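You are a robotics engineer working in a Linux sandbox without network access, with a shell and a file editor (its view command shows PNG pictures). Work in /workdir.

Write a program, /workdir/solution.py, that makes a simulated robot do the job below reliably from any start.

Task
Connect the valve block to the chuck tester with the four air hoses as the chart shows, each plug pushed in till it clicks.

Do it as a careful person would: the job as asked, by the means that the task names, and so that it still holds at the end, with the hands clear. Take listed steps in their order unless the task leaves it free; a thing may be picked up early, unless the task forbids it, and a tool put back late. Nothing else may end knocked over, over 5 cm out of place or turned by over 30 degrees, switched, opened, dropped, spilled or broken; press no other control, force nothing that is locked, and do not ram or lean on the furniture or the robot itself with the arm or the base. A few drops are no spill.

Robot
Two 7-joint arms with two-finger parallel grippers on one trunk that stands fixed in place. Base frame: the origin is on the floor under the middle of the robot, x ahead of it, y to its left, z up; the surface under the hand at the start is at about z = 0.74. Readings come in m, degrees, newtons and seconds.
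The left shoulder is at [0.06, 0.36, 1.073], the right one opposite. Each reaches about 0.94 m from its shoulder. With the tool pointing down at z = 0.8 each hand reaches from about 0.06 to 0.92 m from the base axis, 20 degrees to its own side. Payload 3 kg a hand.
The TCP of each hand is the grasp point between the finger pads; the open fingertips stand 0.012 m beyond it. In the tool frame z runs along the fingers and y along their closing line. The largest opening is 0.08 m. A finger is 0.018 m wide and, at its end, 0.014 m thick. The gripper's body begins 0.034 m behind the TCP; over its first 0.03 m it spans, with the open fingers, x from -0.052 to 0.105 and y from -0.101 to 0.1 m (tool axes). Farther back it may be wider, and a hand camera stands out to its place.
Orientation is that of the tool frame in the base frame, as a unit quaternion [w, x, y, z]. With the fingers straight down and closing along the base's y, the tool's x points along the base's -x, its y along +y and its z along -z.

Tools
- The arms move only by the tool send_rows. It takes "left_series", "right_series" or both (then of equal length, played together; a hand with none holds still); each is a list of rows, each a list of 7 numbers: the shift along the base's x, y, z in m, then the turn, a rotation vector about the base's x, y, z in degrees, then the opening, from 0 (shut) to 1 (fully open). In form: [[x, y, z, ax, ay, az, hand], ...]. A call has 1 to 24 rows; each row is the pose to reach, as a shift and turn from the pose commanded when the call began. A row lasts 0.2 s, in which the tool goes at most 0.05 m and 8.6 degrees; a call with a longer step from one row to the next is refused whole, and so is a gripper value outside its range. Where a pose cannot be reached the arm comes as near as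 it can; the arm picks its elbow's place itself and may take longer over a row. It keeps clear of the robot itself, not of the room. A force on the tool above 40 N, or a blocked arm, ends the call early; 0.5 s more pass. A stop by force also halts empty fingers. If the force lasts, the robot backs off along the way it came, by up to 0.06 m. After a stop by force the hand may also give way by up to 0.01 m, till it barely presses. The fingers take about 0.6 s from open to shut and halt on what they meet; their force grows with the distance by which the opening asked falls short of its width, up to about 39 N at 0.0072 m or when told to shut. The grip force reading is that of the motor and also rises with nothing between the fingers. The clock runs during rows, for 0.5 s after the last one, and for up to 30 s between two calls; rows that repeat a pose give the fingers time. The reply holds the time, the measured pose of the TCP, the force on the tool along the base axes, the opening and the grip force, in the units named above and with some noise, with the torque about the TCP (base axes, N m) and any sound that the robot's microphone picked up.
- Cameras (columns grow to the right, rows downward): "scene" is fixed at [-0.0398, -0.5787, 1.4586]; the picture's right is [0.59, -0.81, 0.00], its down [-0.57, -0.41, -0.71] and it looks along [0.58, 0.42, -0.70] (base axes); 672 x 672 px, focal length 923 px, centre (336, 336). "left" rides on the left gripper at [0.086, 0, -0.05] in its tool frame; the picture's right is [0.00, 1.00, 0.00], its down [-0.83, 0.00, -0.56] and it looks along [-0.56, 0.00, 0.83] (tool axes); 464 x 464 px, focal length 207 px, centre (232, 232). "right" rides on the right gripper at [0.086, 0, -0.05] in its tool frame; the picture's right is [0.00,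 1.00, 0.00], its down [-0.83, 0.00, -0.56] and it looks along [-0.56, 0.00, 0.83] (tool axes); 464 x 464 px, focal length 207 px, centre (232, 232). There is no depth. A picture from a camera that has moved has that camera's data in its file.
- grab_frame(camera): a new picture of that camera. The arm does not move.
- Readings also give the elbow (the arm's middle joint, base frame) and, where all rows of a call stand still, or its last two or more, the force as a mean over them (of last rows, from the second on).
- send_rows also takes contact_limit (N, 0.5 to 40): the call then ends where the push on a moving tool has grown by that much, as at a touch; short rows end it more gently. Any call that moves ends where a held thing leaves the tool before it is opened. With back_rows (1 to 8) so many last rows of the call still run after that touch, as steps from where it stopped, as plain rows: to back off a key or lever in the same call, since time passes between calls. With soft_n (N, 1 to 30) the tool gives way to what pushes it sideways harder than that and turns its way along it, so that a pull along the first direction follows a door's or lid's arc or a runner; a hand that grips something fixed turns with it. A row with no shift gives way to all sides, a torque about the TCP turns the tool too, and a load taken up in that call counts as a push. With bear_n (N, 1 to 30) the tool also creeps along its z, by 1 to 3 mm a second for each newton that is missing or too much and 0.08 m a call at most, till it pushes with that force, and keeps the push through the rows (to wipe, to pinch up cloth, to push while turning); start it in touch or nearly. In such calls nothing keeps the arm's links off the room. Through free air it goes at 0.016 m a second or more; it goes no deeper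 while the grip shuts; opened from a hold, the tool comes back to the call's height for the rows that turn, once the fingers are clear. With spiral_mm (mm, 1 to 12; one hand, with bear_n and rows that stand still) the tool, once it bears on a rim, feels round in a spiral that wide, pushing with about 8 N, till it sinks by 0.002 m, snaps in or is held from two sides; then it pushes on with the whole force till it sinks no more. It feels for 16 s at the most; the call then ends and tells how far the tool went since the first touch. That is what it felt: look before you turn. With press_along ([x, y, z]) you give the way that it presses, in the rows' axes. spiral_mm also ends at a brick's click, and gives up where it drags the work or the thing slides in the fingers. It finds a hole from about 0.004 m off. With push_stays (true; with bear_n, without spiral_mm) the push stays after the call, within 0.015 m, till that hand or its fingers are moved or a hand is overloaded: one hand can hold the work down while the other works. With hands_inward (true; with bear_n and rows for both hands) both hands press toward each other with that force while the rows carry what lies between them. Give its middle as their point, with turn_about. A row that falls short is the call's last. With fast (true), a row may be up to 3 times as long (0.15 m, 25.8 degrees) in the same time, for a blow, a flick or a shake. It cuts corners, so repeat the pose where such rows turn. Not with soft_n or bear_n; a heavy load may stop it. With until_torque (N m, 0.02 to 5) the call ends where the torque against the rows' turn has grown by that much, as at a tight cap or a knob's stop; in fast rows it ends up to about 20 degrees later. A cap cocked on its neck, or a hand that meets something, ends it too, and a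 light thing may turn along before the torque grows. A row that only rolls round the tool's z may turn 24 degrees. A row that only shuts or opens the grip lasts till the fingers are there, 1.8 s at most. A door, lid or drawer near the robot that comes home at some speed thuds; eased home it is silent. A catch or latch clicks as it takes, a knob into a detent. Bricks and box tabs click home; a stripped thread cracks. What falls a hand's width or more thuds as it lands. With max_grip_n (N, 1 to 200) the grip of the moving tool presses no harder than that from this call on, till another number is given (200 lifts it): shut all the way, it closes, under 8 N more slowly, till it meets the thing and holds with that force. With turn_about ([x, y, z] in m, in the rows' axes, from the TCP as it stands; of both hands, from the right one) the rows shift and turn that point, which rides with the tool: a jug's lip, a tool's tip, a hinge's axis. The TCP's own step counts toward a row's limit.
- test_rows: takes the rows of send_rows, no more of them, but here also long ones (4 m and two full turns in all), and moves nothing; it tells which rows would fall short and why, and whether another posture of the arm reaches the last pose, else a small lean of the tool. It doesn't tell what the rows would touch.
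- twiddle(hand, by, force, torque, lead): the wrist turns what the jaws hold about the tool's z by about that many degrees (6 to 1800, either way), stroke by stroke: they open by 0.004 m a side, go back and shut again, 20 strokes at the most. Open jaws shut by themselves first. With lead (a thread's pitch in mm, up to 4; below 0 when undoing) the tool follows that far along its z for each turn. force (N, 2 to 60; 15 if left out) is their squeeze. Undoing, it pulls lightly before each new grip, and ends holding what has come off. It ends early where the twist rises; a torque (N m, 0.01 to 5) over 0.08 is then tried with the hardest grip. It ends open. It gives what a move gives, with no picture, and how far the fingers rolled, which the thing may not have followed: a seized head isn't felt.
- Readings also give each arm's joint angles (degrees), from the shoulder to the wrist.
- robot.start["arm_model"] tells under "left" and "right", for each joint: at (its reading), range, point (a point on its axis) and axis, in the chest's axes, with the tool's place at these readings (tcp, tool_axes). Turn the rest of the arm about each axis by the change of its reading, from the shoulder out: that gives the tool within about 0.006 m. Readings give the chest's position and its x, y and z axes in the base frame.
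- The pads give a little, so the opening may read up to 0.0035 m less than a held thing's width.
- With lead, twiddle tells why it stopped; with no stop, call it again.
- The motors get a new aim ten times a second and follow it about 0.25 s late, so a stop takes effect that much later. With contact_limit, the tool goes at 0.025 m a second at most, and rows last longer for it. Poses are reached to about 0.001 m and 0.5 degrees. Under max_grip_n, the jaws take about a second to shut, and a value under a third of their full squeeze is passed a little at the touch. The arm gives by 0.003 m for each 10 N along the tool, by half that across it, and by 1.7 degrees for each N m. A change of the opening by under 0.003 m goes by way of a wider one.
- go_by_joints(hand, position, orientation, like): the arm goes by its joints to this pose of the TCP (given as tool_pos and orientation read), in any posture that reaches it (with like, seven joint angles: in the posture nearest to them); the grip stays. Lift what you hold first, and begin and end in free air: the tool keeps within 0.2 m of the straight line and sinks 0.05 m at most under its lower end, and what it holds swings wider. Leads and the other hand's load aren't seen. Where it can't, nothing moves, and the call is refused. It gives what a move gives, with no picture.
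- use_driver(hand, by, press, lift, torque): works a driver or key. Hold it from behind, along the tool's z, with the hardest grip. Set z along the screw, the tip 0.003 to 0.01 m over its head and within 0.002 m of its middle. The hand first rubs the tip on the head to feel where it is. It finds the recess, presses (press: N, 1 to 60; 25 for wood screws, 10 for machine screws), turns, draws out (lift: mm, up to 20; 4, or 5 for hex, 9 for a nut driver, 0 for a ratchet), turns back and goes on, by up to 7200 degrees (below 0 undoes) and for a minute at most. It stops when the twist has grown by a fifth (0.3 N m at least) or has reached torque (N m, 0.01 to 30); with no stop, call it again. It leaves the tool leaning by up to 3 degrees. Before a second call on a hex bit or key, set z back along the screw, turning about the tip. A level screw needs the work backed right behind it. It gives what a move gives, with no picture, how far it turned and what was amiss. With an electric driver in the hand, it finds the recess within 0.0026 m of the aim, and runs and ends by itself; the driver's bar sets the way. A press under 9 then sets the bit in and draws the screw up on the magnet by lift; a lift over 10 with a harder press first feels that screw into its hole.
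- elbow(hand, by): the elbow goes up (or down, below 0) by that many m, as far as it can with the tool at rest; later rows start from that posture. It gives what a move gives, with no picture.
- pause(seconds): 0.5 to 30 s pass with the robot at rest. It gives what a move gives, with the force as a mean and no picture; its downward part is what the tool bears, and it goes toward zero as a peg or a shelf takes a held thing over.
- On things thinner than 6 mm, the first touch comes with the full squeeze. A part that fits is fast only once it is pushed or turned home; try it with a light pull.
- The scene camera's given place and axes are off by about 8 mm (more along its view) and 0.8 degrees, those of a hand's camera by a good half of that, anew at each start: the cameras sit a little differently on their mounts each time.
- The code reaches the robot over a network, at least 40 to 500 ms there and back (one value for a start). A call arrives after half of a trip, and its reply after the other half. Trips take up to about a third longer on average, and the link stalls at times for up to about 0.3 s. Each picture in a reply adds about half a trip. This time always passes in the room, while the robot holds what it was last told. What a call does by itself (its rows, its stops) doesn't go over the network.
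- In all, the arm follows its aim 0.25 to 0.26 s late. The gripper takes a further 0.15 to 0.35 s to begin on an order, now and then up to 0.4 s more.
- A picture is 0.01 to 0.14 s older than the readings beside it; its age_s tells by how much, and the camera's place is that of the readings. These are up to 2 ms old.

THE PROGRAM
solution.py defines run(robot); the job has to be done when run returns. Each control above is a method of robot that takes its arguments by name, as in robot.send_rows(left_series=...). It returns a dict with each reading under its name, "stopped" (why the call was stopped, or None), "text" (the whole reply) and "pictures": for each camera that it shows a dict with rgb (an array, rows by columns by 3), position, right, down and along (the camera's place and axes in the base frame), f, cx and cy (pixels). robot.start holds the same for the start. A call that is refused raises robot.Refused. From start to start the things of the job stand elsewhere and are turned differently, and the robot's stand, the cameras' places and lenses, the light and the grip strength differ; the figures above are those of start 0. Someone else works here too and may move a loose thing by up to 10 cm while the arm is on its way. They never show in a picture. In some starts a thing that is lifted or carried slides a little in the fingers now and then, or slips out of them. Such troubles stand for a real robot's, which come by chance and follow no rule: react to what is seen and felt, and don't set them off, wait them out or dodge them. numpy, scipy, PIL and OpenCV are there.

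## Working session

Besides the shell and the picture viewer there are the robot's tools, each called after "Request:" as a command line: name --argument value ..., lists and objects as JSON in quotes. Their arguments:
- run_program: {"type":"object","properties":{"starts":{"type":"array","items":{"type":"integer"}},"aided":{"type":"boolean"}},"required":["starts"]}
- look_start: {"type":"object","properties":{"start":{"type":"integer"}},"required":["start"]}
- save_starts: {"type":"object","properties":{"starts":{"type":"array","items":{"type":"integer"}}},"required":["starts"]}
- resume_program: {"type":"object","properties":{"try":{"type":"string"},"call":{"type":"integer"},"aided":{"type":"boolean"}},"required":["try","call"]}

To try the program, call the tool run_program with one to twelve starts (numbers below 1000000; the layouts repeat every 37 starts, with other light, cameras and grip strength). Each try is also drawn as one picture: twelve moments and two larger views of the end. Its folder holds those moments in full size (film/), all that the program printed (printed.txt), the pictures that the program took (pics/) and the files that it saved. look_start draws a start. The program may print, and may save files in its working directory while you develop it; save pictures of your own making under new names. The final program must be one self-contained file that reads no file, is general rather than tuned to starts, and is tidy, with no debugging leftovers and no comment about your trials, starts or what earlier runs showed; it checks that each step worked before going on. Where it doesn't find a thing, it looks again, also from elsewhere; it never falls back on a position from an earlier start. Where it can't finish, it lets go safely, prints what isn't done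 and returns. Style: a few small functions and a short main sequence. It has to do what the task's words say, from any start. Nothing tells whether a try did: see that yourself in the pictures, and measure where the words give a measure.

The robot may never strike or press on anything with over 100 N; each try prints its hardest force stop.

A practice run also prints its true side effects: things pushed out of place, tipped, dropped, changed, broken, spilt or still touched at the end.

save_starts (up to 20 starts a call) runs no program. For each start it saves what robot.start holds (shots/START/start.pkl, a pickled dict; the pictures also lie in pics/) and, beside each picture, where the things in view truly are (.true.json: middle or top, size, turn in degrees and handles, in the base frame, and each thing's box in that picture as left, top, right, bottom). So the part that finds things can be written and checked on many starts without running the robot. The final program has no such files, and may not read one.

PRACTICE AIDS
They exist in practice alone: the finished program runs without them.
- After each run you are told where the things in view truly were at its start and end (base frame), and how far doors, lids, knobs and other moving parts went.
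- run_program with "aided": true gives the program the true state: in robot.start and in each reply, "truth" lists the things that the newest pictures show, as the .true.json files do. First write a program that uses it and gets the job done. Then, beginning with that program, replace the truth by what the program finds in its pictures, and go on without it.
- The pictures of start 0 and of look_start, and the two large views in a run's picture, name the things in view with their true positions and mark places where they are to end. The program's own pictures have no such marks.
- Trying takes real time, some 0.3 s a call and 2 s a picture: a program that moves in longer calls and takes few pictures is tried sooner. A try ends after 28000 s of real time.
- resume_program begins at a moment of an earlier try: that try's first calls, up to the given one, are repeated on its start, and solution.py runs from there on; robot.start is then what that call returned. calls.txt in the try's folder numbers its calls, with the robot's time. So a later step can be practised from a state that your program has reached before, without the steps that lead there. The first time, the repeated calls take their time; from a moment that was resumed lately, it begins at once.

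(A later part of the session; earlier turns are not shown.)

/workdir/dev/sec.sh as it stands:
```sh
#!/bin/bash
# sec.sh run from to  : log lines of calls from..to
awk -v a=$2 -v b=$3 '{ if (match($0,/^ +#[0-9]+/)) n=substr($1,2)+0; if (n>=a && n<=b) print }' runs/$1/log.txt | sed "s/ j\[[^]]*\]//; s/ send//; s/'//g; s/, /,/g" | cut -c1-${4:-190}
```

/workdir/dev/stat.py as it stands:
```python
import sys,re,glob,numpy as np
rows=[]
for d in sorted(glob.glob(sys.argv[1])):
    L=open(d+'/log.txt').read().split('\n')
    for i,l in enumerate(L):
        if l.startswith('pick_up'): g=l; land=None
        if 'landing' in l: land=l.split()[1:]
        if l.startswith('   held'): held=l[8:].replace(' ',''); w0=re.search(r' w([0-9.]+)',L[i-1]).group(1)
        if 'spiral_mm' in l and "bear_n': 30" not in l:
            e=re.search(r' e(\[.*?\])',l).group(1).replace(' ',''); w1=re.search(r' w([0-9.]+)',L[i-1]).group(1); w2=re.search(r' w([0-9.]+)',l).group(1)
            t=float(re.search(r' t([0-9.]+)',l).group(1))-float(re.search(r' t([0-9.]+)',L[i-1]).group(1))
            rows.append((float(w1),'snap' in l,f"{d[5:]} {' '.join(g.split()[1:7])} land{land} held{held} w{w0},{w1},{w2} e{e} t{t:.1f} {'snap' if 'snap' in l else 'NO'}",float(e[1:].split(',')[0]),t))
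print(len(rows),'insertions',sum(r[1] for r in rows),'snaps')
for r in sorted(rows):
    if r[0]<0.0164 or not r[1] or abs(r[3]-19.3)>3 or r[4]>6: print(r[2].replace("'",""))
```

Request:
run_program --starts '[2,10,13,6,7,17,18,19,20,21,23,24]'

```text
start 2: the program ran to its end; ended at 464 s after 246 calls; force stops 0; side effects: none; picture: runs/019_start2/film.png
truly, at the start (base frame, m): red air hose middle [0.472, -0.095, 0.745]; red hose plug middle [0.415, 0.144, 0.748], turned -174.0 degrees; red hose plug middle [0.537, -0.331, 0.748], turned -2.0 degrees; blue air hose middle [0.317, -0.096, 0.744]; blue hose plug middle [0.304, 0.15, 0.748], turned -164.0 degrees; blue hose plug middle [0.33, -0.341, 0.748], turned -167.0 degrees; yellow air hose middle [0.491, -0.115, 0.744]; yellow hose plug middle [0.52, 0.127, 0.748], turned -169.0 degrees; yellow hose plug middle [0.455, -0.356, 0.748], turned 176.0 degrees; green air hose middle [0.343, -0.013, 0.744]; green hose plug middle [0.345, 0.233, 0.748], turned -169.0 degrees; green hose plug middle [0.34, -0.258, 0.748], turned -168.0 degrees; hose chart middle [0.794, -0.123, 0.873], turned -88.0 degrees; brass height sleeve middle [0.49, -0.56, 0.794], turned -90.0 degrees; anvil holder middle [0.37, -0.56, 0.747], turned -90.0 degrees
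truly, at the end (base frame, m): red air hose middle [0.454, -0.041, 0.767]; red hose plug middle [0.56, 0.11, 0.785], turned -36.0 degrees; red hose plug middle [0.56, -0.19, 0.785], turned 117.0 degrees; blue air hose middle [0.453, -0.081, 0.775]; blue hose plug middle [0.56, 0.07, 0.785], turned 92.0 degrees; blue hose plug middle [0.56, -0.23, 0.785], turned 37.0 degrees; yellow air hose middle [0.435, -0.047, 0.762]; yellow hose plug middle [0.56, 0.03, 0.785], turned -83.0 degrees; yellow hose plug middle [0.56, -0.11, 0.785], turned 24.0 degrees; green air hose middle [0.434, -0.084, 0.767]; green hose plug middle [0.56, -0.01, 0.785], turned 89.0 degrees; green hose plug middle [0.56, -0.15, 0.785], turned 56.0 degrees; brass height sleeve middle [0.49, -0.56, 0.794], turned -90.0 degrees; round anvil middle [0.37, -0.56, 0.757], turned -90.0 degrees; anvil holder middle [0.37, -0.56, 0.747], turned -90.0 degrees; hose chart middle [0.794, -0.123, 0.873], turned -88.0 degrees
All eight plugs have clicked in and are seen home.
~yL J ~rR ~yL J ~yL J yL rR+10 rL yR gL bL gR+25 bR J

start 10: the program ran to its end; ended at 502 s after 275 calls; force stops 1, the hardest at 40 N; side effects: none; picture: runs/019_start10/film.png
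truly, at the start (base frame, m): red air hose middle [0.651, 0.018, 0.744]; red hose plug middle [0.658, 0.263, 0.748], turned -168.0 degrees; red hose plug middle [0.643, -0.227, 0.748], turned -165.0 degrees; blue air hose middle [0.451, -0.091, 0.744]; blue hose plug middle [0.414, 0.152, 0.748], turned -157.0 degrees; blue hose plug middle [0.487, -0.334, 0.748], turned -161.0 degrees; yellow air hose middle [0.546, -0.064, 0.745]; yellow hose plug middle [0.559, 0.181, 0.748], turned 151.0 degrees; yellow hose plug middle [0.51, -0.307, 0.749], turned -105.0 degrees; green air hose middle [0.487, -0.098, 0.744]; green hose plug middle [0.488, 0.142, 0.748], turned 158.0 degrees; green hose plug middle [0.582, -0.311, 0.748], turned -161.0 degrees; brass height sleeve middle [0.59, -0.51, 0.794], turned -90.0 degrees; hose chart middle [0.887, -0.099, 0.873], turned -92.0 degrees
truly, at the end (base frame, m): red air hose middle [0.556, 0.007, 0.762]; red hose plug middle [0.66, 0.16, 0.785], turned -87.0 degrees; red hose plug middle [0.66, -0.139, 0.785], turned 90.0 degrees; blue air hose middle [0.553, -0.033, 0.77]; blue hose plug middle [0.66, 0.12, 0.785], turned -133.0 degrees; blue hose plug middle [0.661, -0.18, 0.785], turned 107.0 degrees; yellow air hose middle [0.535, 0.004, 0.762]; yellow hose plug middle [0.66, 0.08, 0.785], turned -44.0 degrees; yellow hose plug middle [0.66, -0.06, 0.785], turned 97.0 degrees; green air hose middle [0.534, -0.035, 0.77]; green hose plug middle [0.66, 0.04, 0.785], turned -86.0 degrees; green hose plug middle [0.66, -0.1, 0.785], turned -145.0 degrees; brass height sleeve middle [0.59, -0.51, 0.794], turned -90.0 degrees; round anvil middle [0.47, -0.51, 0.757], turned -90.0 degrees; anvil holder middle [0.47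, -0.51, 0.747], turned -90.0 degrees; hose chart middle [0.887, -0.099, 0.873], turned -92.0 degrees
All eight plugs have clicked in and are seen home.
~yL ~rR ~rL rL rR-40 F@99 !pick_up@101 rR-15 yL+10 yR-35 (30) !push_in@164 yR gL gR bR bL

start 13: the program ran to its end; ended at 522 s after 258 calls; force stops 0; side effects: none; picture: runs/019_start13/film.png
truly, at the start (base frame, m): red air hose middle [0.491, -0.21, 0.744]; red hose plug middle [0.564, 0.024, 0.748], turned 160.0 degrees; red hose plug middle [0.409, -0.441, 0.748], turned 154.0 degrees; blue air hose middle [0.28, -0.081, 0.744]; blue hose plug middle [0.274, 0.164, 0.748], turned -165.0 degrees; blue hose plug middle [0.287, -0.327, 0.748], turned -169.0 degrees; yellow air hose middle [0.48, -0.063, 0.745]; yellow hose plug middle [0.475, 0.181, 0.748], turned -22.0 degrees; yellow hose plug middle [0.542, -0.297, 0.748], turned -68.0 degrees; green air hose middle [0.36, -0.119, 0.744]; green hose plug middle [0.353, 0.126, 0.748], turned -166.0 degrees; green hose plug middle [0.368, -0.365, 0.748], turned -165.0 degrees; hose chart middle [0.776, -0.136, 0.873], turned -103.0 degrees; brass height sleeve middle [0.49, -0.61, 0.794], turned -90.0 degrees
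truly, at the end (base frame, m): red air hose middle [0.457, -0.099, 0.764]; red hose plug middle [0.56, 0.06, 0.785], turned 90.0 degrees; red hose plug middle [0.56, -0.239, 0.785], turned 101.0 degrees; blue air hose middle [0.453, -0.128, 0.764]; blue hose plug middle [0.56, 0.02, 0.785], turned 44.0 degrees; blue hose plug middle [0.561, -0.28, 0.785], turned -114.0 degrees; yellow air hose middle [0.449, -0.112, 0.768]; yellow hose plug middle [0.56, -0.02, 0.785], turned -90.0 degrees; yellow hose plug middle [0.56, -0.16, 0.785], turned -89.0 degrees; green air hose middle [0.433, -0.136, 0.773]; green hose plug middle [0.56, -0.06, 0.785], turned -111.0 degrees; green hose plug middle [0.561, -0.2, 0.785], turned -54.0 degrees; brass height sleeve middle [0.49, -0.61, 0.794], turned -90.0 degrees; round anvil middle [0.37, -0.61, 0.757], turned -90.0 degrees; anvil holder middle [0.37, -0.61, 0.747], turned -90.0 degrees; hose chart middle [0.776, -0.136, 0.873], turned -103.0 degrees
All eight plugs have clicked in and are seen home.
~yR ~rL J yR-15 (30) ~rR J ~rR J ~rR J rL+40 yL rR-60 gL gR bL bR J

start 6: the program ran to its end; ended at 461 s after 247 calls; force stops 0; side effects: none; picture: runs/019_start6/film.png
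truly, at the start (base frame, m): red air hose middle [0.542, -0.059, 0.744]; red hose plug middle [0.595, 0.18, 0.748], turned 159.0 degrees; red hose plug middle [0.526, -0.303, 0.748], turned 174.0 degrees; blue air hose middle [0.325, -0.195, 0.744]; blue hose plug middle [0.276, 0.046, 0.748], turned -167.0 degrees; blue hose plug middle [0.373, -0.436, 0.748], turned -180.0 degrees; yellow air hose middle [0.499, -0.179, 0.744]; yellow hose plug middle [0.517, 0.066, 0.748], turned -165.0 degrees; yellow hose plug middle [0.481, -0.424, 0.748], turned -165.0 degrees; green air hose middle [0.335, -0.085, 0.744]; green hose plug middle [0.308, 0.159, 0.748], turned -174.0 degrees; green hose plug middle [0.377, -0.326, 0.748], turned -161.0 degrees; brass height sleeve middle [0.49, -0.61, 0.794], turned -90.0 degrees; hose chart middle [0.806, -0.125, 0.873], turned -89.0 degrees
truly, at the end (base frame, m): red air hose middle [0.455, -0.092, 0.763]; red hose plug middle [0.56, 0.06, 0.785], turned 58.0 degrees; red hose plug middle [0.56, -0.24, 0.785], turned -92.0 degrees; blue air hose middle [0.453, -0.131, 0.774]; blue hose plug middle [0.56, 0.02, 0.785], turned 85.0 degrees; blue hose plug middle [0.561, -0.28, 0.785], turned -13.0 degrees; yellow air hose middle [0.434, -0.096, 0.763]; yellow hose plug middle [0.56, -0.02, 0.785], turned 55.0 degrees; yellow hose plug middle [0.561, -0.16, 0.785], turned 109.0 degrees; green air hose middle [0.435, -0.137, 0.766]; green hose plug middle [0.56, -0.06, 0.785], turned 92.0 degrees; green hose plug middle [0.561, -0.2, 0.785], turned -35.0 degrees; brass height sleeve middle [0.49, -0.61, 0.794], turned -90.0 degrees; round anvil middle [0.37, -0.61, 0.757], turned -90.0 degrees; anvil holder middle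 [0.37, -0.61, 0.747], turned -90.0 degrees
All eight plugs have clicked in and are seen home.
~yL J ~rR ~rL ~rL J rL yL rR-60 (30) yR-5 gL bL gR J bR

start 7: the program ran to its end; ended at 774 s after 386 calls; force stops 0; side effects: none; picture: runs/019_start7/film.png
truly, at the start (base frame, m): red air hose middle [0.533, -0.082, 0.747]; red hose plug middle [0.612, 0.149, 0.748], turned -179.0 degrees; red hose plug middle [0.471, -0.317, 0.748], turned 11.0 degrees; blue air hose middle [0.337, -0.06, 0.744]; blue hose plug middle [0.347, 0.185, 0.748], turned -169.0 degrees; yellow air hose middle [0.574, -0.089, 0.744]; yellow hose plug middle [0.52, 0.15, 0.748], turned -157.0 degrees; yellow hose plug middle [0.602, -0.332, 0.748], turned -156.0 degrees; green air hose middle [0.498, 0.003, 0.747]; green hose plug middle [0.454, 0.242, 0.748], turned 16.0 degrees; green hose plug middle [0.467, -0.235, 0.748], turned 161.0 degrees; hose chart middle [0.848, -0.102, 0.873], turned -88.0 degrees; brass height sleeve middle [0.54, -0.56, 0.794], turned -90.0 degrees
truly, at the end (base frame, m): red air hose middle [0.503, -0.047, 0.767]; red hose plug middle [0.61, 0.11, 0.785], turned -88.0 degrees; red hose plug middle [0.61, -0.19, 0.785], turned 99.0 degrees; blue air hose middle [0.507, -0.073, 0.774]; blue hose plug middle [0.61, 0.07, 0.785], turned 85.0 degrees; blue hose plug middle [0.61, -0.23, 0.785], turned 141.0 degrees; yellow air hose middle [0.485, -0.044, 0.764]; yellow hose plug middle [0.61, 0.03, 0.785], turned -90.0 degrees; yellow hose plug middle [0.61, -0.11, 0.785], turned -91.0 degrees; green air hose middle [0.492, -0.065, 0.769]; green hose plug middle [0.61, -0.01, 0.785], turned -91.0 degrees; green hose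 plug middle [0.61, -0.15, 0.785], turned -91.0 degrees; brass height sleeve middle [0.54, -0.56, 0.794], turned -90.0 degrees; round anvil middle [0.42, -0.56, 0.757], turned -90.0 degrees; anvil holder middle [0.42, -0.56, 0.747], turned -90.0 degrees; hose chart middle [0.848, -0.102, 0.873], turned -88.0 degrees
All eight plugs have clicked in and are seen home.
~yL ~yR J ~rL yR gR-20 !check_hold@102 rL-15 (30) ~yL gL yL rR-25 ~gR J ~gR gR (30) !push_in@233 gR (30) !push_in@260 bL gR (30) !push_in@306 bR gR (30) !push_in@353 gR (30) J

start 17: the program ran to its end; ended at 851 s after 445 calls; force stops 3, the hardest at 58 N; side effects: at blue hose is still touched; picture: runs/019_start17/film.png
truly, at the start (base frame, m): red air hose middle [0.524, -0.174, 0.744]; red hose plug middle [0.56, 0.064, 0.748], turned -176.0 degrees; red hose plug middle [0.447, -0.405, 0.748], turned 141.0 degrees; blue air hose middle [0.313, -0.104, 0.744]; blue hose plug middle [0.32, 0.142, 0.748], turned -168.0 degrees; blue hose plug middle [0.306, -0.349, 0.748], turned -172.0 degrees; yellow air hose middle [0.497, -0.026, 0.745]; yellow hose plug middle [0.488, 0.219, 0.748], turned -168.0 degrees; yellow hose plug middle [0.506, -0.272, 0.749], turned -88.0 degrees; green air hose middle [0.358, -0.073, 0.744]; green hose plug middle [0.356, 0.173, 0.748], turned -168.0 degrees; green hose plug middle [0.361, -0.318, 0.748], turned -167.0 degrees; hose chart middle [0.802, -0.15, 0.873], turned -88.0 degrees; brass height sleeve middle [0.49, -0.56, 0.794], turned -90.0 degrees
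truly, at the end (base frame, m): red air hose middle [0.452, -0.04, 0.761]; red hose plug middle [0.56, 0.11, 0.785], turned 30.0 degrees; red hose plug middle [0.556, -0.189, 0.785], turned 90.0 degrees; blue air hose middle [0.477, -0.104, 0.859]; blue hose plug middle [0.519, 0.049, 0.761], turned -158.0 degrees; blue hose plug middle [0.559, -0.229, 0.787], turned -68.0 degrees; yellow air hose middle [0.434, -0.047, 0.763]; yellow hose plug middle [0.56, 0.03, 0.785], turned 28.0 degrees; yellow hose plug middle [0.56, -0.11, 0.785], turned 113.0 degrees; green air hose middle [0.434, -0.086, 0.766]; green hose plug middle [0.56, -0.01, 0.785], turned 6.0 degrees; green hose plug middle [0.56, -0.15, 0.785], turned 65.0 degrees; hose chart middle [0.802, -0.15, 0.873], turned -88.0 degrees
Not plugged in: red in BOOST, blue in 2.
~yR J ~rL J ~yL !rake@66 ~rL J rL+30 yR+40 yL rR+5 (30) !push_in@159 ~rR !rake@167 ~rR ~rR !rake@183 gL bL gR bR ~rR ~rR !rake@279 J ~rR !rake@287 J ~rR ~rR J ~rR !rake@314 J ~rR ~rR !rake@331 J ~rR J ~rR J ~rR J ~rR J ~rR F@384 F@385 J F@386 REbL !reconnect@395 ~bL !rake@401 ~bL !rake@405 ~bL !rake@409 ~bL !rake@413 ~bL !rake@417 ~bL !rake@421 ~bL !rake@425 ~bL !rake@429 ~bL !rake@433 ~bL !rake@437 ~bL !rake@441

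start 18: the program ran to its end; ended at 459 s after 226 calls; force stops 0; side effects: none; picture: runs/019_start18/film.png
truly, at the start (base frame, m): red air hose middle [0.501, -0.14, 0.745]; red hose plug middle [0.469, 0.102, 0.748], turned 179.0 degrees; red hose plug middle [0.582, -0.369, 0.748], turned -62.0 degrees; blue air hose middle [0.357, -0.156, 0.744]; blue hose plug middle [0.342, 0.089, 0.748], turned -164.0 degrees; blue hose plug middle [0.371, -0.401, 0.748], turned -167.0 degrees; yellow air hose middle [0.54, -0.08, 0.744]; yellow hose plug middle [0.557, 0.163, 0.748], turned -174.0 degrees; yellow hose plug middle [0.51, -0.323, 0.748], turned 160.0 degrees; green air hose middle [0.417, -0.166, 0.744]; green hose plug middle [0.42, 0.08, 0.748], turned -168.0 degrees; green hose plug middle [0.414, -0.411, 0.748], turned -168.0 degrees
truly, at the end (base frame, m): red air hose middle [0.505, -0.093, 0.767]; red hose plug middle [0.61, 0.06, 0.785], turned 21.0 degrees; red hose plug middle [0.611, -0.24, 0.785], turned 90.0 degrees; blue air hose middle [0.503, -0.132, 0.774]; blue hose plug middle [0.61, 0.02, 0.785], turned -90.0 degrees; blue hose plug middle [0.611, -0.28, 0.785], turned -91.0 degrees; yellow air hose middle [0.485, -0.093, 0.762]; yellow hose plug middle [0.61, -0.02, 0.785], turned 72.0 degrees; yellow hose plug middle [0.611, -0.16, 0.785], turned -103.0 degrees; green air hose middle [0.484, -0.133, 0.765]; green hose plug middle [0.61, -0.06, 0.785], turned -89.0 degrees; green hose plug middle [0.61, -0.2, 0.785], turned -92.0 degrees; brass height sleeve middle [0.54, -0.61, 0.794], turned -90.0 degrees; round anvil middle [0.42, -0.61, 0.757], turned -90.0 degrees; anvil holder middle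 [0.42, -0.61, 0.747], turned -90.0 degrees
All eight plugs have clicked in and are seen home.
~yL ~rR J yL rL rR-30 yR gL gR+10 bR J bL

start 19: the program ran to its end; ended at 566 s after 349 calls; force stops 0; side effects: none; picture: runs/019_start19/film.png
truly, at the start (base frame, m): red air hose middle [0.544, -0.155, 0.746]; red hose plug middle [0.485, 0.082, 0.748], turned 173.0 degrees; red hose plug middle [0.556, -0.398, 0.748], turned 154.0 degrees; blue air hose middle [0.374, -0.072, 0.745]; blue hose plug middle [0.441, 0.164, 0.748], turned 44.0 degrees; blue hose plug middle [0.301, -0.307, 0.748], turned 144.0 degrees; yellow air hose middle [0.527, -0.169, 0.744]; yellow hose plug middle [0.559, 0.072, 0.748], turned 178.0 degrees; yellow hose plug middle [0.476, -0.408, 0.748], turned 166.0 degrees; green air hose middle [0.368, -0.159, 0.744]; green hose plug middle [0.377, 0.086, 0.748], turned -166.0 degrees; green hose plug middle [0.353, -0.404, 0.748], turned -168.0 degrees; hose chart middle [0.794, -0.23, 0.873], turned -93.0 degrees; brass height sleeve middle [0.49, -0.61, 0.794], turned -90.0 degrees
truly, at the end (base frame, m): red air hose middle [0.455, -0.095, 0.764]; red hose plug middle [0.56, 0.06, 0.785], turned -90.0 degrees; red hose plug middle [0.561, -0.24, 0.785], turned 104.0 degrees; blue air hose middle [0.454, -0.127, 0.772]; blue hose plug middle [0.56, 0.02, 0.785], turned 93.0 degrees; blue hose plug middle [0.561, -0.28, 0.785], turned -6.0 degrees; yellow air hose middle [0.435, -0.098, 0.761]; yellow hose plug middle [0.56, -0.02, 0.785], turned 2.0 degrees; yellow hose plug middle [0.561, -0.16, 0.785], turned 175.0 degrees; green air hose middle [0.434, -0.136, 0.766]; green hose plug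 middle [0.561, -0.06, 0.785], turned -90.0 degrees; green hose plug middle [0.561, -0.2, 0.785], turned -171.0 degrees; hose chart middle [0.794, -0.23, 0.873], turned -93.0 degrees
Giving up: the right hand did not get clear.
Not plugged in: blue in OPEN.
~rL J ~yL J ~rR yL rR+50 yR rL+5 gR gL-45 bR !pick_up@210 J bR !pick_up@221 bL !check_hold@235 bL+5 (30) bR !pick_up@267 J bR !pick_up@278 J bR !pick_up@289 J bR !pick_up@300 J bR !pick_up@311 J bR !pick_up@322 J bR

start 20: the program ran to its end; ended at 495 s after 295 calls; force stops 0; side effects: none; picture: runs/019_start20/film.png
truly, at the start (base frame, m): red air hose middle [0.469, -0.077, 0.744]; red hose plug middle [0.451, 0.168, 0.748], turned -163.0 degrees; red hose plug middle [0.486, -0.322, 0.748], turned -159.0 degrees; blue air hose middle [0.347, -0.047, 0.744]; blue hose plug middle [0.322, 0.197, 0.748], turned -161.0 degrees; blue hose plug middle [0.372, -0.291, 0.748], turned -164.0 degrees; yellow air hose middle [0.594, 0.046, 0.744]; yellow hose plug middle [0.593, 0.291, 0.748], turned -161.0 degrees; yellow hose plug middle [0.595, -0.2, 0.748], turned -161.0 degrees; green air hose middle [0.55, -0.104, 0.744]; green hose plug middle [0.573, 0.141, 0.748], turned -173.0 degrees; green hose plug middle [0.527, -0.348, 0.748], turned -173.0 degrees; hose chart middle [0.828, -0.071, 0.873], turned -87.0 degrees
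truly, at the end (base frame, m): red air hose middle [0.505, 0.007, 0.764]; red hose plug middle [0.61, 0.16, 0.785], turned -140.0 degrees; red hose plug middle [0.61, -0.14, 0.785], turned 96.0 degrees; blue air hose middle [0.503, -0.032, 0.774]; blue hose plug middle [0.61, 0.12, 0.785], turned -161.0 degrees; blue hose plug middle [0.61, -0.18, 0.785], turned -95.0 degrees; yellow air hose middle [0.484, 0.005, 0.763]; yellow hose plug middle [0.61, 0.08, 0.785], turned -45.0 degrees; yellow hose plug middle [0.61, -0.06, 0.785], turned -95.0 degrees; green air hose middle [0.484, -0.037, 0.766]; green hose plug middle [0.61, 0.04, 0.785], turned -94.0 degrees; green hose plug middle [0.61, -0.1, 0.785], turned -135.0 degrees; brass height sleeve middle [0.54, -0.51, 0.794], turned -90.0 degrees; round anvil middle [0.42, -0.51, 0.757], turned -90.0 degrees; anvil holder middle [0.42, -0.51, 0.747], turned -90.0 degrees; hose chart middle [0.828, -0.071, 0.873], turned -87.0 degrees
All eight plugs have clicked in and are seen home.
~gL ~yL J ~yR J ~yR ~gL ~yR yL yR gR rR gL rL bR bL (30)

start 21: the program ran to its end; ended at 708 s after 323 calls; force stops 0; side effects: none; picture: runs/019_start21/film.png
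truly, at the start (base frame, m): red air hose middle [0.459, -0.105, 0.744]; red hose plug middle [0.435, 0.139, 0.748], turned -177.0 degrees; red hose plug middle [0.499, -0.347, 0.748], turned -166.0 degrees; blue air hose middle [0.304, 0.027, 0.744]; blue hose plug middle [0.332, 0.271, 0.748], turned -174.0 degrees; blue hose plug middle [0.275, -0.216, 0.748], turned -177.0 degrees; yellow air hose middle [0.532, 0.002, 0.744]; yellow hose plug middle [0.567, 0.244, 0.748], turned 172.0 degrees; yellow hose plug middle [0.533, -0.242, 0.748], turned -170.0 degrees; green air hose middle [0.456, -0.116, 0.749]; green hose plug middle [0.511, 0.123, 0.748], turned 167.0 degrees; green hose plug middle [0.438, -0.359, 0.748], turned 1.0 degrees; hose chart middle [0.757, -0.131, 0.873], turned -108.0 degrees; brass height sleeve middle [0.49, -0.51, 0.794], turned -90.0 degrees
truly, at the end (base frame, m): red air hose middle [0.455, 0.008, 0.765]; red hose plug middle [0.56, 0.16, 0.785], turned -86.0 degrees; red hose plug middle [0.56, -0.14, 0.785], turned -61.0 degrees; blue air hose middle [0.453, -0.03, 0.772]; blue hose plug middle [0.56, 0.12, 0.785], turned -73.0 degrees; blue hose plug middle [0.56, -0.179, 0.785], turned -101.0 degrees; yellow air hose middle [0.433, 0.001, 0.773]; yellow hose plug middle [0.56, 0.08, 0.785], turned -146.0 degrees; yellow hose plug middle [0.561, -0.06, 0.785], turned -101.0 degrees; green air hose middle [0.435, -0.028, 0.764]; green hose plug middle [0.56, 0.04, 0.785], turned 90.0 degrees; green hose plug middle [0.56, -0.1, 0.785], turned 90.0 degrees; brass height sleeve middle [0.49, -0.51, 0.794], turned -90.0 degrees; round anvil middle [0.37, -0.51, 0.757], turned -90.0 degrees; anvil holder middle [0.37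, -0.51, 0.747], turned -90.0 degrees; hose chart middle [0.757, -0.131, 0.873], turned -108.0 degrees
All eight plugs have clicked in and are seen home.
~rL J ~gL J ~yR J ~yL ~gL J ~yR J ~yL J ~gL J ~yR J ~yL gL gR rL rR bL J bR ~yR J yR ~yL J yL

start 23: the program ran to its end; ended at 431 s after 234 calls; force stops 0; side effects: none; picture: runs/019_start23/film.png
truly, at the start (base frame, m): red air hose middle [0.464, -0.099, 0.744]; red hose plug middle [0.462, 0.147, 0.748], turned -166.0 degrees; red hose plug middle [0.465, -0.344, 0.748], turned -163.0 degrees; blue air hose middle [0.355, -0.038, 0.744]; blue hose plug middle [0.385, 0.206, 0.748], turned -174.0 degrees; blue hose plug middle [0.324, -0.281, 0.748], turned -177.0 degrees; yellow air hose middle [0.551, -0.104, 0.745]; yellow hose plug middle [0.535, 0.138, 0.748], turned 44.0 degrees; yellow hose plug middle [0.621, -0.334, 0.748], turned -152.0 degrees; green air hose middle [0.539, -0.181, 0.75]; green hose plug middle [0.542, 0.065, 0.748], turned -180.0 degrees; green hose plug middle [0.53, -0.426, 0.748], turned -4.0 degrees; brass height sleeve middle [0.54, -0.56, 0.794], turned -90.0 degrees; hose chart middle [0.848, -0.122, 0.873], turned -97.0 degrees; round anvil middle [0.42, -0.56, 0.757], turned -90.0 degrees; anvil holder middle [0.42, -0.56, 0.747], turned -90.0 degrees
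truly, at the end (base frame, m): red air hose middle [0.504, -0.046, 0.769]; red hose plug middle [0.61, 0.11, 0.785], turned -87.0 degrees; red hose plug middle [0.611, -0.19, 0.785], turned -103.0 degrees; blue air hose middle [0.502, -0.078, 0.772]; blue hose plug middle [0.61, 0.07, 0.785], turned -30.0 degrees; blue hose plug middle [0.611, -0.23, 0.785], turned -89.0 degrees; yellow air hose middle [0.493, -0.026, 0.764]; yellow hose plug middle [0.61, 0.03, 0.785], turned -90.0 degrees; yellow hose plug middle [0.61, -0.11, 0.785], turned -90.0 degrees; green air hose middle [0.496, -0.083, 0.771]; green hose plug middle [0.61, -0.01, 0.785], turned 89.0 degrees; green hose plug middle [0.611, -0.15, 0.785], turned 90.0 degrees; brass height sleeve middle [0.54, -0.56, 0.794], turned -90.0 degrees; round anvil middle [0.42, -0.56, 0.757], turned -90.0 degrees; anvil holder middle [0.42, -0.56, 0.747], turned -90.0 degrees; hose chart middle [0.848, -0.122, 0.873], turned -97.0 degrees
All eight plugs have clicked in and are seen home.
~yL ~gL J ~yR J gL yR+50 yL gR rR rL bL bR

start 24: the program ran to its end; ended at 420 s after 225 calls; force stops 0; side effects: none; picture: runs/019_start24/film.png
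truly, at the start (base frame, m): red air hose middle [0.544, -0.138, 0.744]; red hose plug middle [0.541, 0.108, 0.748], turned -166.0 degrees; red hose plug middle [0.546, -0.383, 0.748], turned -163.0 degrees; blue air hose middle [0.321, -0.161, 0.744]; blue hose plug middle [0.311, 0.084, 0.748], turned -165.0 degrees; blue hose plug middle [0.33, -0.406, 0.748], turned -168.0 degrees; yellow air hose middle [0.441, -0.137, 0.744]; yellow hose plug middle [0.445, 0.108, 0.748], turned -162.0 degrees; yellow hose plug middle [0.436, -0.383, 0.748], turned -163.0 degrees; green air hose middle [0.368, -0.17, 0.744]; green hose plug middle [0.361, 0.076, 0.748], turned -166.0 degrees; green hose plug middle [0.374, -0.415, 0.748], turned -166.0 degrees; hose chart middle [0.785, -0.148, 0.873], turned -97.0 degrees; brass height sleeve middle [0.49, -0.61, 0.794], turned -90.0 degrees
truly, at the end (base frame, m): red air hose middle [0.455, -0.093, 0.763]; red hose plug middle [0.56, 0.06, 0.785], turned -91.0 degrees; red hose plug middle [0.561, -0.24, 0.785], turned -106.0 degrees; blue air hose middle [0.453, -0.131, 0.773]; blue hose plug middle [0.56, 0.02, 0.785], turned 90.0 degrees; blue hose plug middle [0.561, -0.28, 0.785], turned -60.0 degrees; yellow air hose middle [0.435, -0.098, 0.763]; yellow hose plug middle [0.56, -0.02, 0.785], turned -86.0 degrees; yellow hose plug middle [0.561, -0.16, 0.785], turned -100.0 degrees; green air hose middle [0.434, -0.135, 0.765]; green hose plug middle [0.56, -0.06, 0.785], turned 78.0 degrees; green hose plug middle [0.56, -0.2, 0.785], turned -49.0 degrees; brass height sleeve middle [0.49, -0.61, 0.794], turned -90.0 degrees; round anvil middle [0.37, -0.61, 0.757], turned -90.0 degrees; anvil holder middle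 [0.37, -0.61, 0.747], turned -90.0 degrees; hose chart middle [0.785, -0.148, 0.873], turned -97.0 degrees
All eight plugs have clicked in and are seen home.
~rL J ~rR gL rR+50 rL yR J yL bL gR bR
```

```bash
cd /workdir; python dev/show.py runs/019_start17 maps 0 300; dev/sec.sh 019_start17 135 190 230
```

```text
   #135 t266.1 l n1 pos[519.0,29.9,796.2] e[-0.7,-0.3,-0.1] F[0.1,-0.2,0.2] w0.0171   
push_in @135 left 
   #136 t267.0 l n1 pos[531.3,30.0,791.4] e[0.3,-0.3,-1.0] F[1.3,1.4,0.0] w0.0171   
   #137 t271.2 l n1 pos[552.5,30.0,792.9] e[21.5,-0.3,0.5] F[-0.9,-0.1,-1.2] w0.0171 {bear_n: 22,spiral_mm: 6,press_along: [0.9999978638289982,-0.0020669633379055545,0.0]} snap stopped in row 1 (left hand): it sank and bears again
   #138 t273.3 l n3 pos[552.5,30.0,792.9] e[0.0,0.0,0.0] F[0.2,0.5,-0.3] w0.0245   
   #139 t274.5 l n2 pos[552.8,31.2,858.1] e[0.3,1.2,-1.9] F[-0.4,0.7,-0.2] w0.0245   
   #140 t277.9 l n13 pos[496.3,114.0,928.6] e[-0.3,-1.2,-1.3] F[0.3,0.5,-0.3] w0.0245   
   #141 t281.2 l n13 pos[440.4,200.0,997.8] e[-0.4,-0.3,-2.0] F[0.2,-0.9,-0.4] w0.0245   
overlook @141  
    rR[-195,-221]h265s0.93 bL[-250,197]h87s0.95 bR[-263,-286]h267s0.92 gL[-215,228]h89s0.94 gR[-210,-255]h271s0.86
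   effort (red,right) 0.7
   effort (blue,left) 1.54
   effort (blue,right) 2.16
   effort (green,left) 0.78
   effort (green,right) 1.42
pick_up @143 right red [-195.4,-221.0] h265 s0.93
   #144 t286.9 r n13 pos[375.1,-275.2,855.4] e[0.2,-0.7,-0.8] F[0.2,-0.1,-0.1] w0.0798   
   #145 t287.9 r n1 pos[375.2,-275.3,855.6] e[0.3,-0.8,-0.6] F[1.2,-0.2,0.1] w0.0798   
   landing 0.25 5
   #147 t290.5 r n1 pos[375.7,-279.0,830.8] e[0.5,-0.2,-0.4] F[0.2,0.6,-1.0] w0.0242   
   #148 t291.7 r n2 pos[376.8,-277.8,781.7] e[1.6,1.0,-0.5] F[0.5,0.1,-0.3] w0.0242   
   #149 t292.6 r n1 pos[376.7,-278.2,781.7] e[1.5,0.6,-0.5] F[-0.1,0.3,-0.9] w0.0242   
   #150 t295.3 r n9 pos[375.8,-279.1,760.3] e[1.3,0.0,3.9] F[0.2,-1.4,2.4] w0.0242 {contact_limit: 5}  stopped in row 9 (right hand): the force on the tool changed by as muc
   #151 t296.4 r n2 pos[375.4,-274.0,761.1] e[-0.8,0.1,0.8] F[-1.1,-1.6,1.2] w0.0241 {contact_limit: 10}  
   #152 t298.2 r n3 pos[375.6,-273.3,762.8] e[-0.6,0.8,2.5] F[0.3,0.3,6.8] w0.016   
   held [1.1,-0.0,16.1]
   #153 t299.8 r n4 pos[374.9,-272.8,804.8] e[-1.3,1.3,-0.5] F[-0.4,0.1,-0.9] w0.0157   
carry @153 right 
   #154 t303.4 r n14 pos[459.5,-187.9,800.0] e[-0.5,1.9,-0.2] F[0.5,0.0,0.0] w0.0157   
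   #155 t305.0 r n4 pos[518.3,-189.9,803.4] e[-0.2,-0.0,-0.6] F[-0.1,-0.5,-0.3] w0.0157   
   #156 t305.9 r n1 pos[518.3,-189.4,803.8] e[-0.2,0.5,-0.2] F[-0.6,0.5,0.1] w0.0157   
push_in @156 right 
   #157 t306.9 r n1 pos[529.0,-189.1,799.3] e[-0.5,1.1,-0.9] F[-0.4,0.2,-0.4] w0.0157   
   #158 t320.5 r n1 pos[566.5,-190.5,803.3] e[37.0,-0.3,3.1] F[-1.1,0.9,0.4] w0.0147 {bear_n: 22,spiral_mm: 6,press_along: [0.9999978638289982,-0.0020669633379055545,0.0]}  stopped in row 1 (right hand): it sank and bears again,or
   #159 t324.2 r n1 pos[566.6,-188.9,807.6] e[0.1,1.6,4.3] F[-1.5,0.3,1.4] w0.0 {bear_n: 30,spiral_mm: 6,press_along: [0.9999978638289982,-0.0020669633379055545,0.0]}  stopped in row 1 (right hand): the held thing left the tool; t
!! push_in: the plug did not click in
   #160 t326.0 r n3 pos[566.5,-189.0,807.6] e[-0.1,-0.1,0.0] F[0.0,0.2,0.2] w0.0239   
   #161 t327.2 r n2 pos[566.1,-189.5,857.6] e[-0.5,-0.6,-2.4] F[-0.1,0.8,-0.9] w0.0239   
   #162 t330.6 r n13 pos[502.4,-255.4,930.3] e[-0.7,-1.1,0.4] F[-0.3,0.3,0.4] w0.0239   
   #163 t334.0 r n13 pos[439.7,-319.2,998.7] e[0.0,0.5,-1.1] F[0.9,0.6,-0.3] w0.0239   
overlook @163  
    rR[4,-114]h358s0.71 bL[-250,197]h87s0.95 bR[-263,-286]h267s0.92 gL[-215,232]h88s0.95 gR[-207,-250]h269s0.90
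rake @165 right red [3.6,-114.0] h-2 s0.71
   #166 t338.6 r n7 pos[470.1,-106.1,869.0] e[2.2,-0.7,0.9] F[-0.5,-0.1,0.3] w0.0795   
   #167 t340.2 r n2 pos[470.1,-107.5,812.5] e[2.2,-2.1,18.4] F[-0.5,-0.1,0.2] w0.0795   
!! rake: the right hand did not reach [ 0.468 -0.105  0.794]
   #168 t341.5 r n3 pos[470.1,-107.6,812.4] e[0.0,-0.1,-0.1] F[-0.2,-0.1,0.6] w0.0795   
   #169 t342.7 r n2 pos[470.0,-106.8,859.8] e[-0.1,0.7,-0.2] F[0.1,-0.1,-0.2] w0.0795   
   #170 t346.5 r n7 pos[437.5,-315.6,999.9] e[-2.2,4.1,0.1] F[0.1,0.2,-0.8] w0.0795   
overlook @170  
    rR[4,-115]h357s0.73 bL[-250,197]h87s0.95 bR[-263,-286]h267s0.91 gL[-215,232]h88s0.95 gR[-208,-250]h270s0.88
rake @172 right red [3.6,-115.0] h-3 s0.73
   #173 t351.3 r n7 pos[479.5,-109.1,868.0] e[1.6,3.4,-0.1] F[-0.9,-0.3,0.1] w0.0795   
   #174 t353.0 r n2 pos[479.5,-108.5,804.2] e[1.6,4.0,10.1] F[0.2,-0.7,0.1] w0.0795   
   #175 t353.9 r n1 pos[479.5,-108.6,804.2] e[1.6,3.9,10.1] F[0.5,0.3,-0.9] w0.0795   
   #176 t355.5 r n11 pos[478.8,-109.1,798.1] e[1.8,5.3,35.1] F[-0.8,0.3,0.5] w0.0795 {contact_limit: 5}  
   #177 t356.7 r n12 pos[473.0,-108.8,799.5] e[75.4,0.1,1.4] F[0.5,-1.0,0.1] w0.0795 {contact_limit: 10}  
   #178 t357.8 r n2 pos[472.0,-108.0,862.3] e[-1.0,0.8,2.3] F[0.5,0.1,0.3] w0.0795   
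   #179 t360.8 r n7 pos[437.7,-320.6,997.0] e[-2.0,-0.9,-2.8] F[0.0,0.2,0.2] w0.0795   
overlook @179  
    rR[4,-114]h356s0.73 bL[-250,197]h87s0.94 bR[-263,-286]h267s0.92 gL[-215,232]h88s0.95 gR[-207,-250]h270s0.89
rake @181 right red [4.4,-114.4] h-4 s0.73
   #182 t365.1 r n7 pos[456.5,-95.7,866.3] e[-0.2,0.2,-1.8] F[-0.3,0.2,1.1] w0.0795   
   #183 t366.5 r n2 pos[458.3,-93.8,815.6] e[1.6,2.1,21.5] F[0.0,0.6,1.2] w0.0795   
!! rake: the right hand did not reach [ 0.457 -0.096  0.794]
   #184 t367.9 r n3 pos[458.4,-94.0,815.6] e[0.1,-0.2,0.0] F[0.6,0.8,-0.1] w0.0795   
   #185 t369.8 r n2 pos[457.0,-93.8,858.1] e[-1.3,0.0,-1.9] F[0.4,-0.5,-0.1] w0.0795   
   #186 t372.8 r n7 pos[434.0,-323.9,995.9] e[-5.7,-4.2,-3.9] F[0.1,0.0,-0.2] w0.0795   
overlook @186  
    rR[5,-114]h357s0.74 bL[-250,197]h87s0.95 bR[-263,-286]h267s0.92 gL[-215,232]h88s0.95 gR[-208,-250]h269s0.92
   effort (blue,left) 1.47
   effort (blue,right) 1.59
   effort (green,left) 0.84
   effort (green,right) 1.26
pick_up @188 left green [-214.6,232.4] h88 s0.95
   #189 t378.4 l n14 pos[354.6,167.5,855.5] e[-1.3,0.6,-0.7] F[0.7,-0.8,-0.2] w0.0798   
   #190 t379.3 l n1 pos[354.4,167.6,855.3] e[-1.5,0.7,-0.9] F[0.5,0.3,-0.1] w0.0798   
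   landing 0.0 0
```

View /workdir/v/a.png

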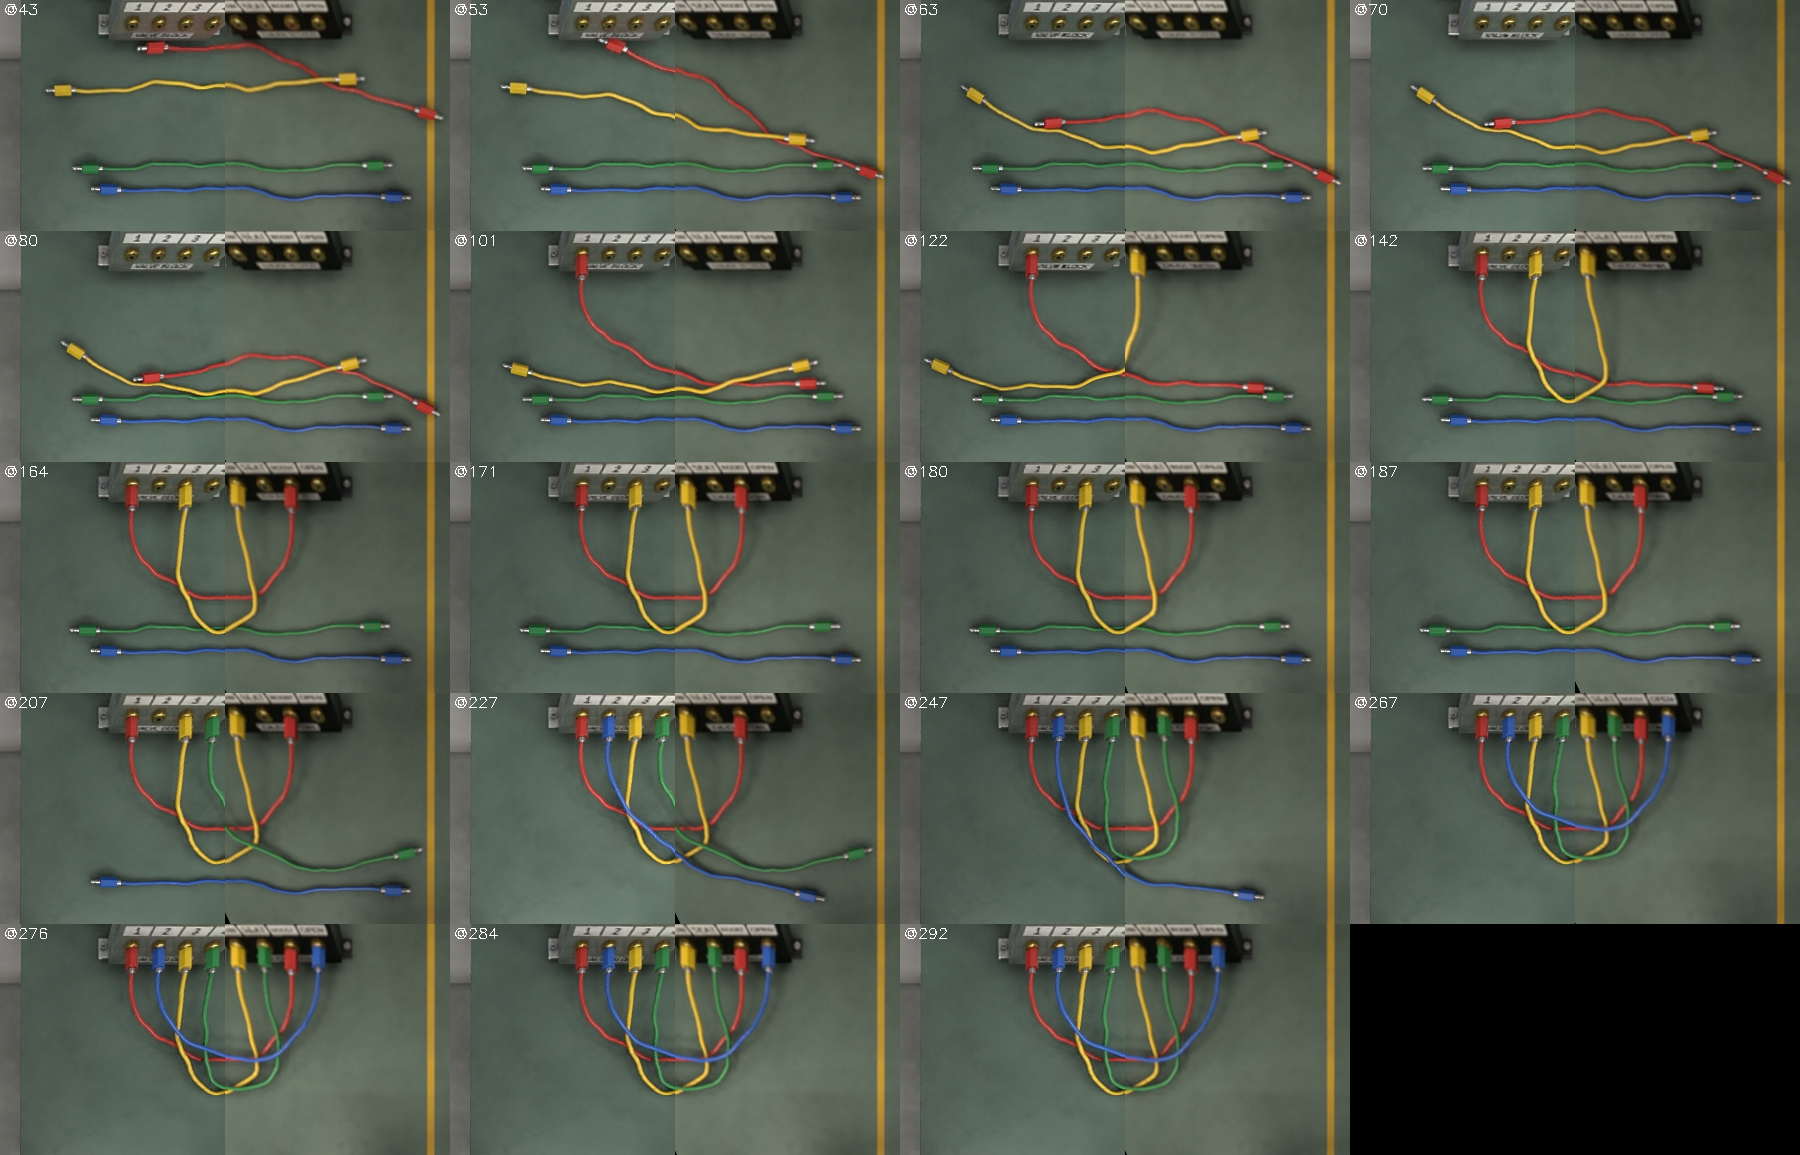

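```bash
cd /workdir && python dev/stat.py 'runs/019_*'; python dev/show.py runs/019_start7 maps 100 400; cp v/a.png v/b.png; python dev/show.py runs/019_start19 maps 0 300
```

```text
101 insertions 89 snaps
019_start18 @144 left green [-200.1, 183.6] h78 land[0.0, 0] held[1.4,0.0,9.8] w0.0172,0.0148,0.0148 e[20.3,-0.3,5.9] t6.8 snap
019_start7 @338 right green [-112.5, -273.2] h308 land[0.0, 0] held[2.5,0.0,10.1] w0.0149,0.0149,0.0149 e[10.1,-0.6,1.6] t6.6 NO
019_start19 @240 left blue [-124.9, 156.7] h80 land[0.03, 5] held[-1.3,0.0,15.9] w0.015,0.015,0.0151 e[9.3,0.1,-0.0] t3.0 NO
019_start7 @291 right green [-120.8, -293.3] h299 land[0.0, 0] held[2.6,-0.0,10.4] w0.0151,0.015,0.015 e[5.0,-0.7,5.1] t7.7 NO
019_start18 @164 right green [-217.0, -317.4] h276 land[0.03, 10] held[3.4,0.0,10.6] w0.015,0.015,0.015 e[19.0,1.0,-1.6] t4.7 snap
019_start7 @218 right green [-166.9, -311.6] h252 land[0.0, 0] held[2.6,-0.0,9.7] w0.0151,0.0151,0.0151 e[5.9,-0.2,5.3] t5.7 NO
019_start7 @364 right green [-130.2, -230.7] h299 land[0.0, 0] held[3.4,-0.0,9.4] w0.0151,0.0151,0.015 e[8.1,-0.8,-2.1] t10.0 NO
019_start13 @115 left red [-140.6, 241.5] h78 land[0.08, 40] held[2.9,-0.0,10.0] w0.0151,0.0151,0.0151 e[19.4,0.7,-5.8] t11.6 snap
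019_start18 @103 right red [-105.1, -222.6] h292 land[0.07, -30] held[3.3,-0.0,11.3] w0.0176,0.0151,0.0151 e[20.1,0.3,-4.8] t12.4 snap
019_start7 @158 left yellow [-78.2, 277.6] h66 land[0.0, 0] held[3.1,-0.0,8.7] w0.0165,0.0151,0.0151 e[18.9,0.7,0.4] t4.2 snap
019_start10 @148 right yellow [-125.3, -304.2] h282 land[0.07, -35] held[0.9,-0.0,10.6] w0.0154,0.0153,0.015 e[1.3,-0.2,-0.8] t8.3 NO
019_start7 @245 right green [-110.2, -276.7] h299 land[0.0, 0] held[2.5,-0.0,9.7] w0.0164,0.0153,0.0152 e[5.8,-0.1,3.6] t9.7 NO
019_start19 @143 left red [-165.9, 227.6] h72 land[0.23, 5] held[1.3,-0.0,13.3] w0.0153,0.0153,0.0153 e[18.3,-0.3,-0.1] t4.9 snap
019_start7 @72 right yellow [-83.2, -261.1] h260 land[0.0, 0] held[2.1,-0.0,10.0] w0.0169,0.0153,0.0152 e[17.4,-0.7,0.6] t3.9 snap
019_start10 @106 right red [-124.8, -214.5] h289 land[0.04, -15] held[3.2,0.0,10.3] w0.0154,0.0154,0.0154 e[17.9,0.2,-5.7] t7.3 snap
019_start17 @143 right red [-195.4, -221.0] h265 land[0.25, 5] held[1.1,-0.0,16.1] w0.016,0.0157,0.0147 e[37.0,-0.3,3.1] t13.6 NO
019_start2 @83 left yellow [-105.8, 180.9] h96 land[0.0, 0] held[2.2,-0.0,9.3] w0.0168,0.0168,0.0168 e[15.7,-0.2,1.9] t4.3 snap
019_start13 @63 right yellow [-155.6, -194.4] h275 land[0.03, -15] held[2.9,0.0,10.0] w0.0171,0.017,0.017 e[15.4,0.3,-0.7] t4.2 NO
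019_start2 @124 left red [-139.5, 235.1] h65 land[0.0, 0] held[3.3,0.0,8.9] w0.017,0.017,0.017 e[18.7,0.4,0.3] t7.0 snap
019_start7 @178 right red [-152.4, -225.6] h283 land[0.06, -25] held[3.2,-0.0,9.6] w0.017,0.017,0.0169 e[11.1,-0.4,-0.3] t3.6 snap
019_start6 @123 right red [-155.4, -232.4] h267 land[0.12, -60] held[2.0,-0.0,9.7] w0.0171,0.0171,0.0171 e[15.6,-1.1,1.7] t11.3 NO
019_start7 @107 left red [-126.0, 219.3] h81 land[0.03, -15] held[2.9,-0.0,10.5] w0.0175,0.0171,0.0171 e[11.8,-0.2,-1.1] t5.4 NO
019_start20 @274 left blue [-300.4, 169.9] h106 land[0.0, 0] held[4.0,-0.0,8.9] w0.0174,0.0173,0.0173 e[16.2,1.7,2.3] t10.3 NO
```

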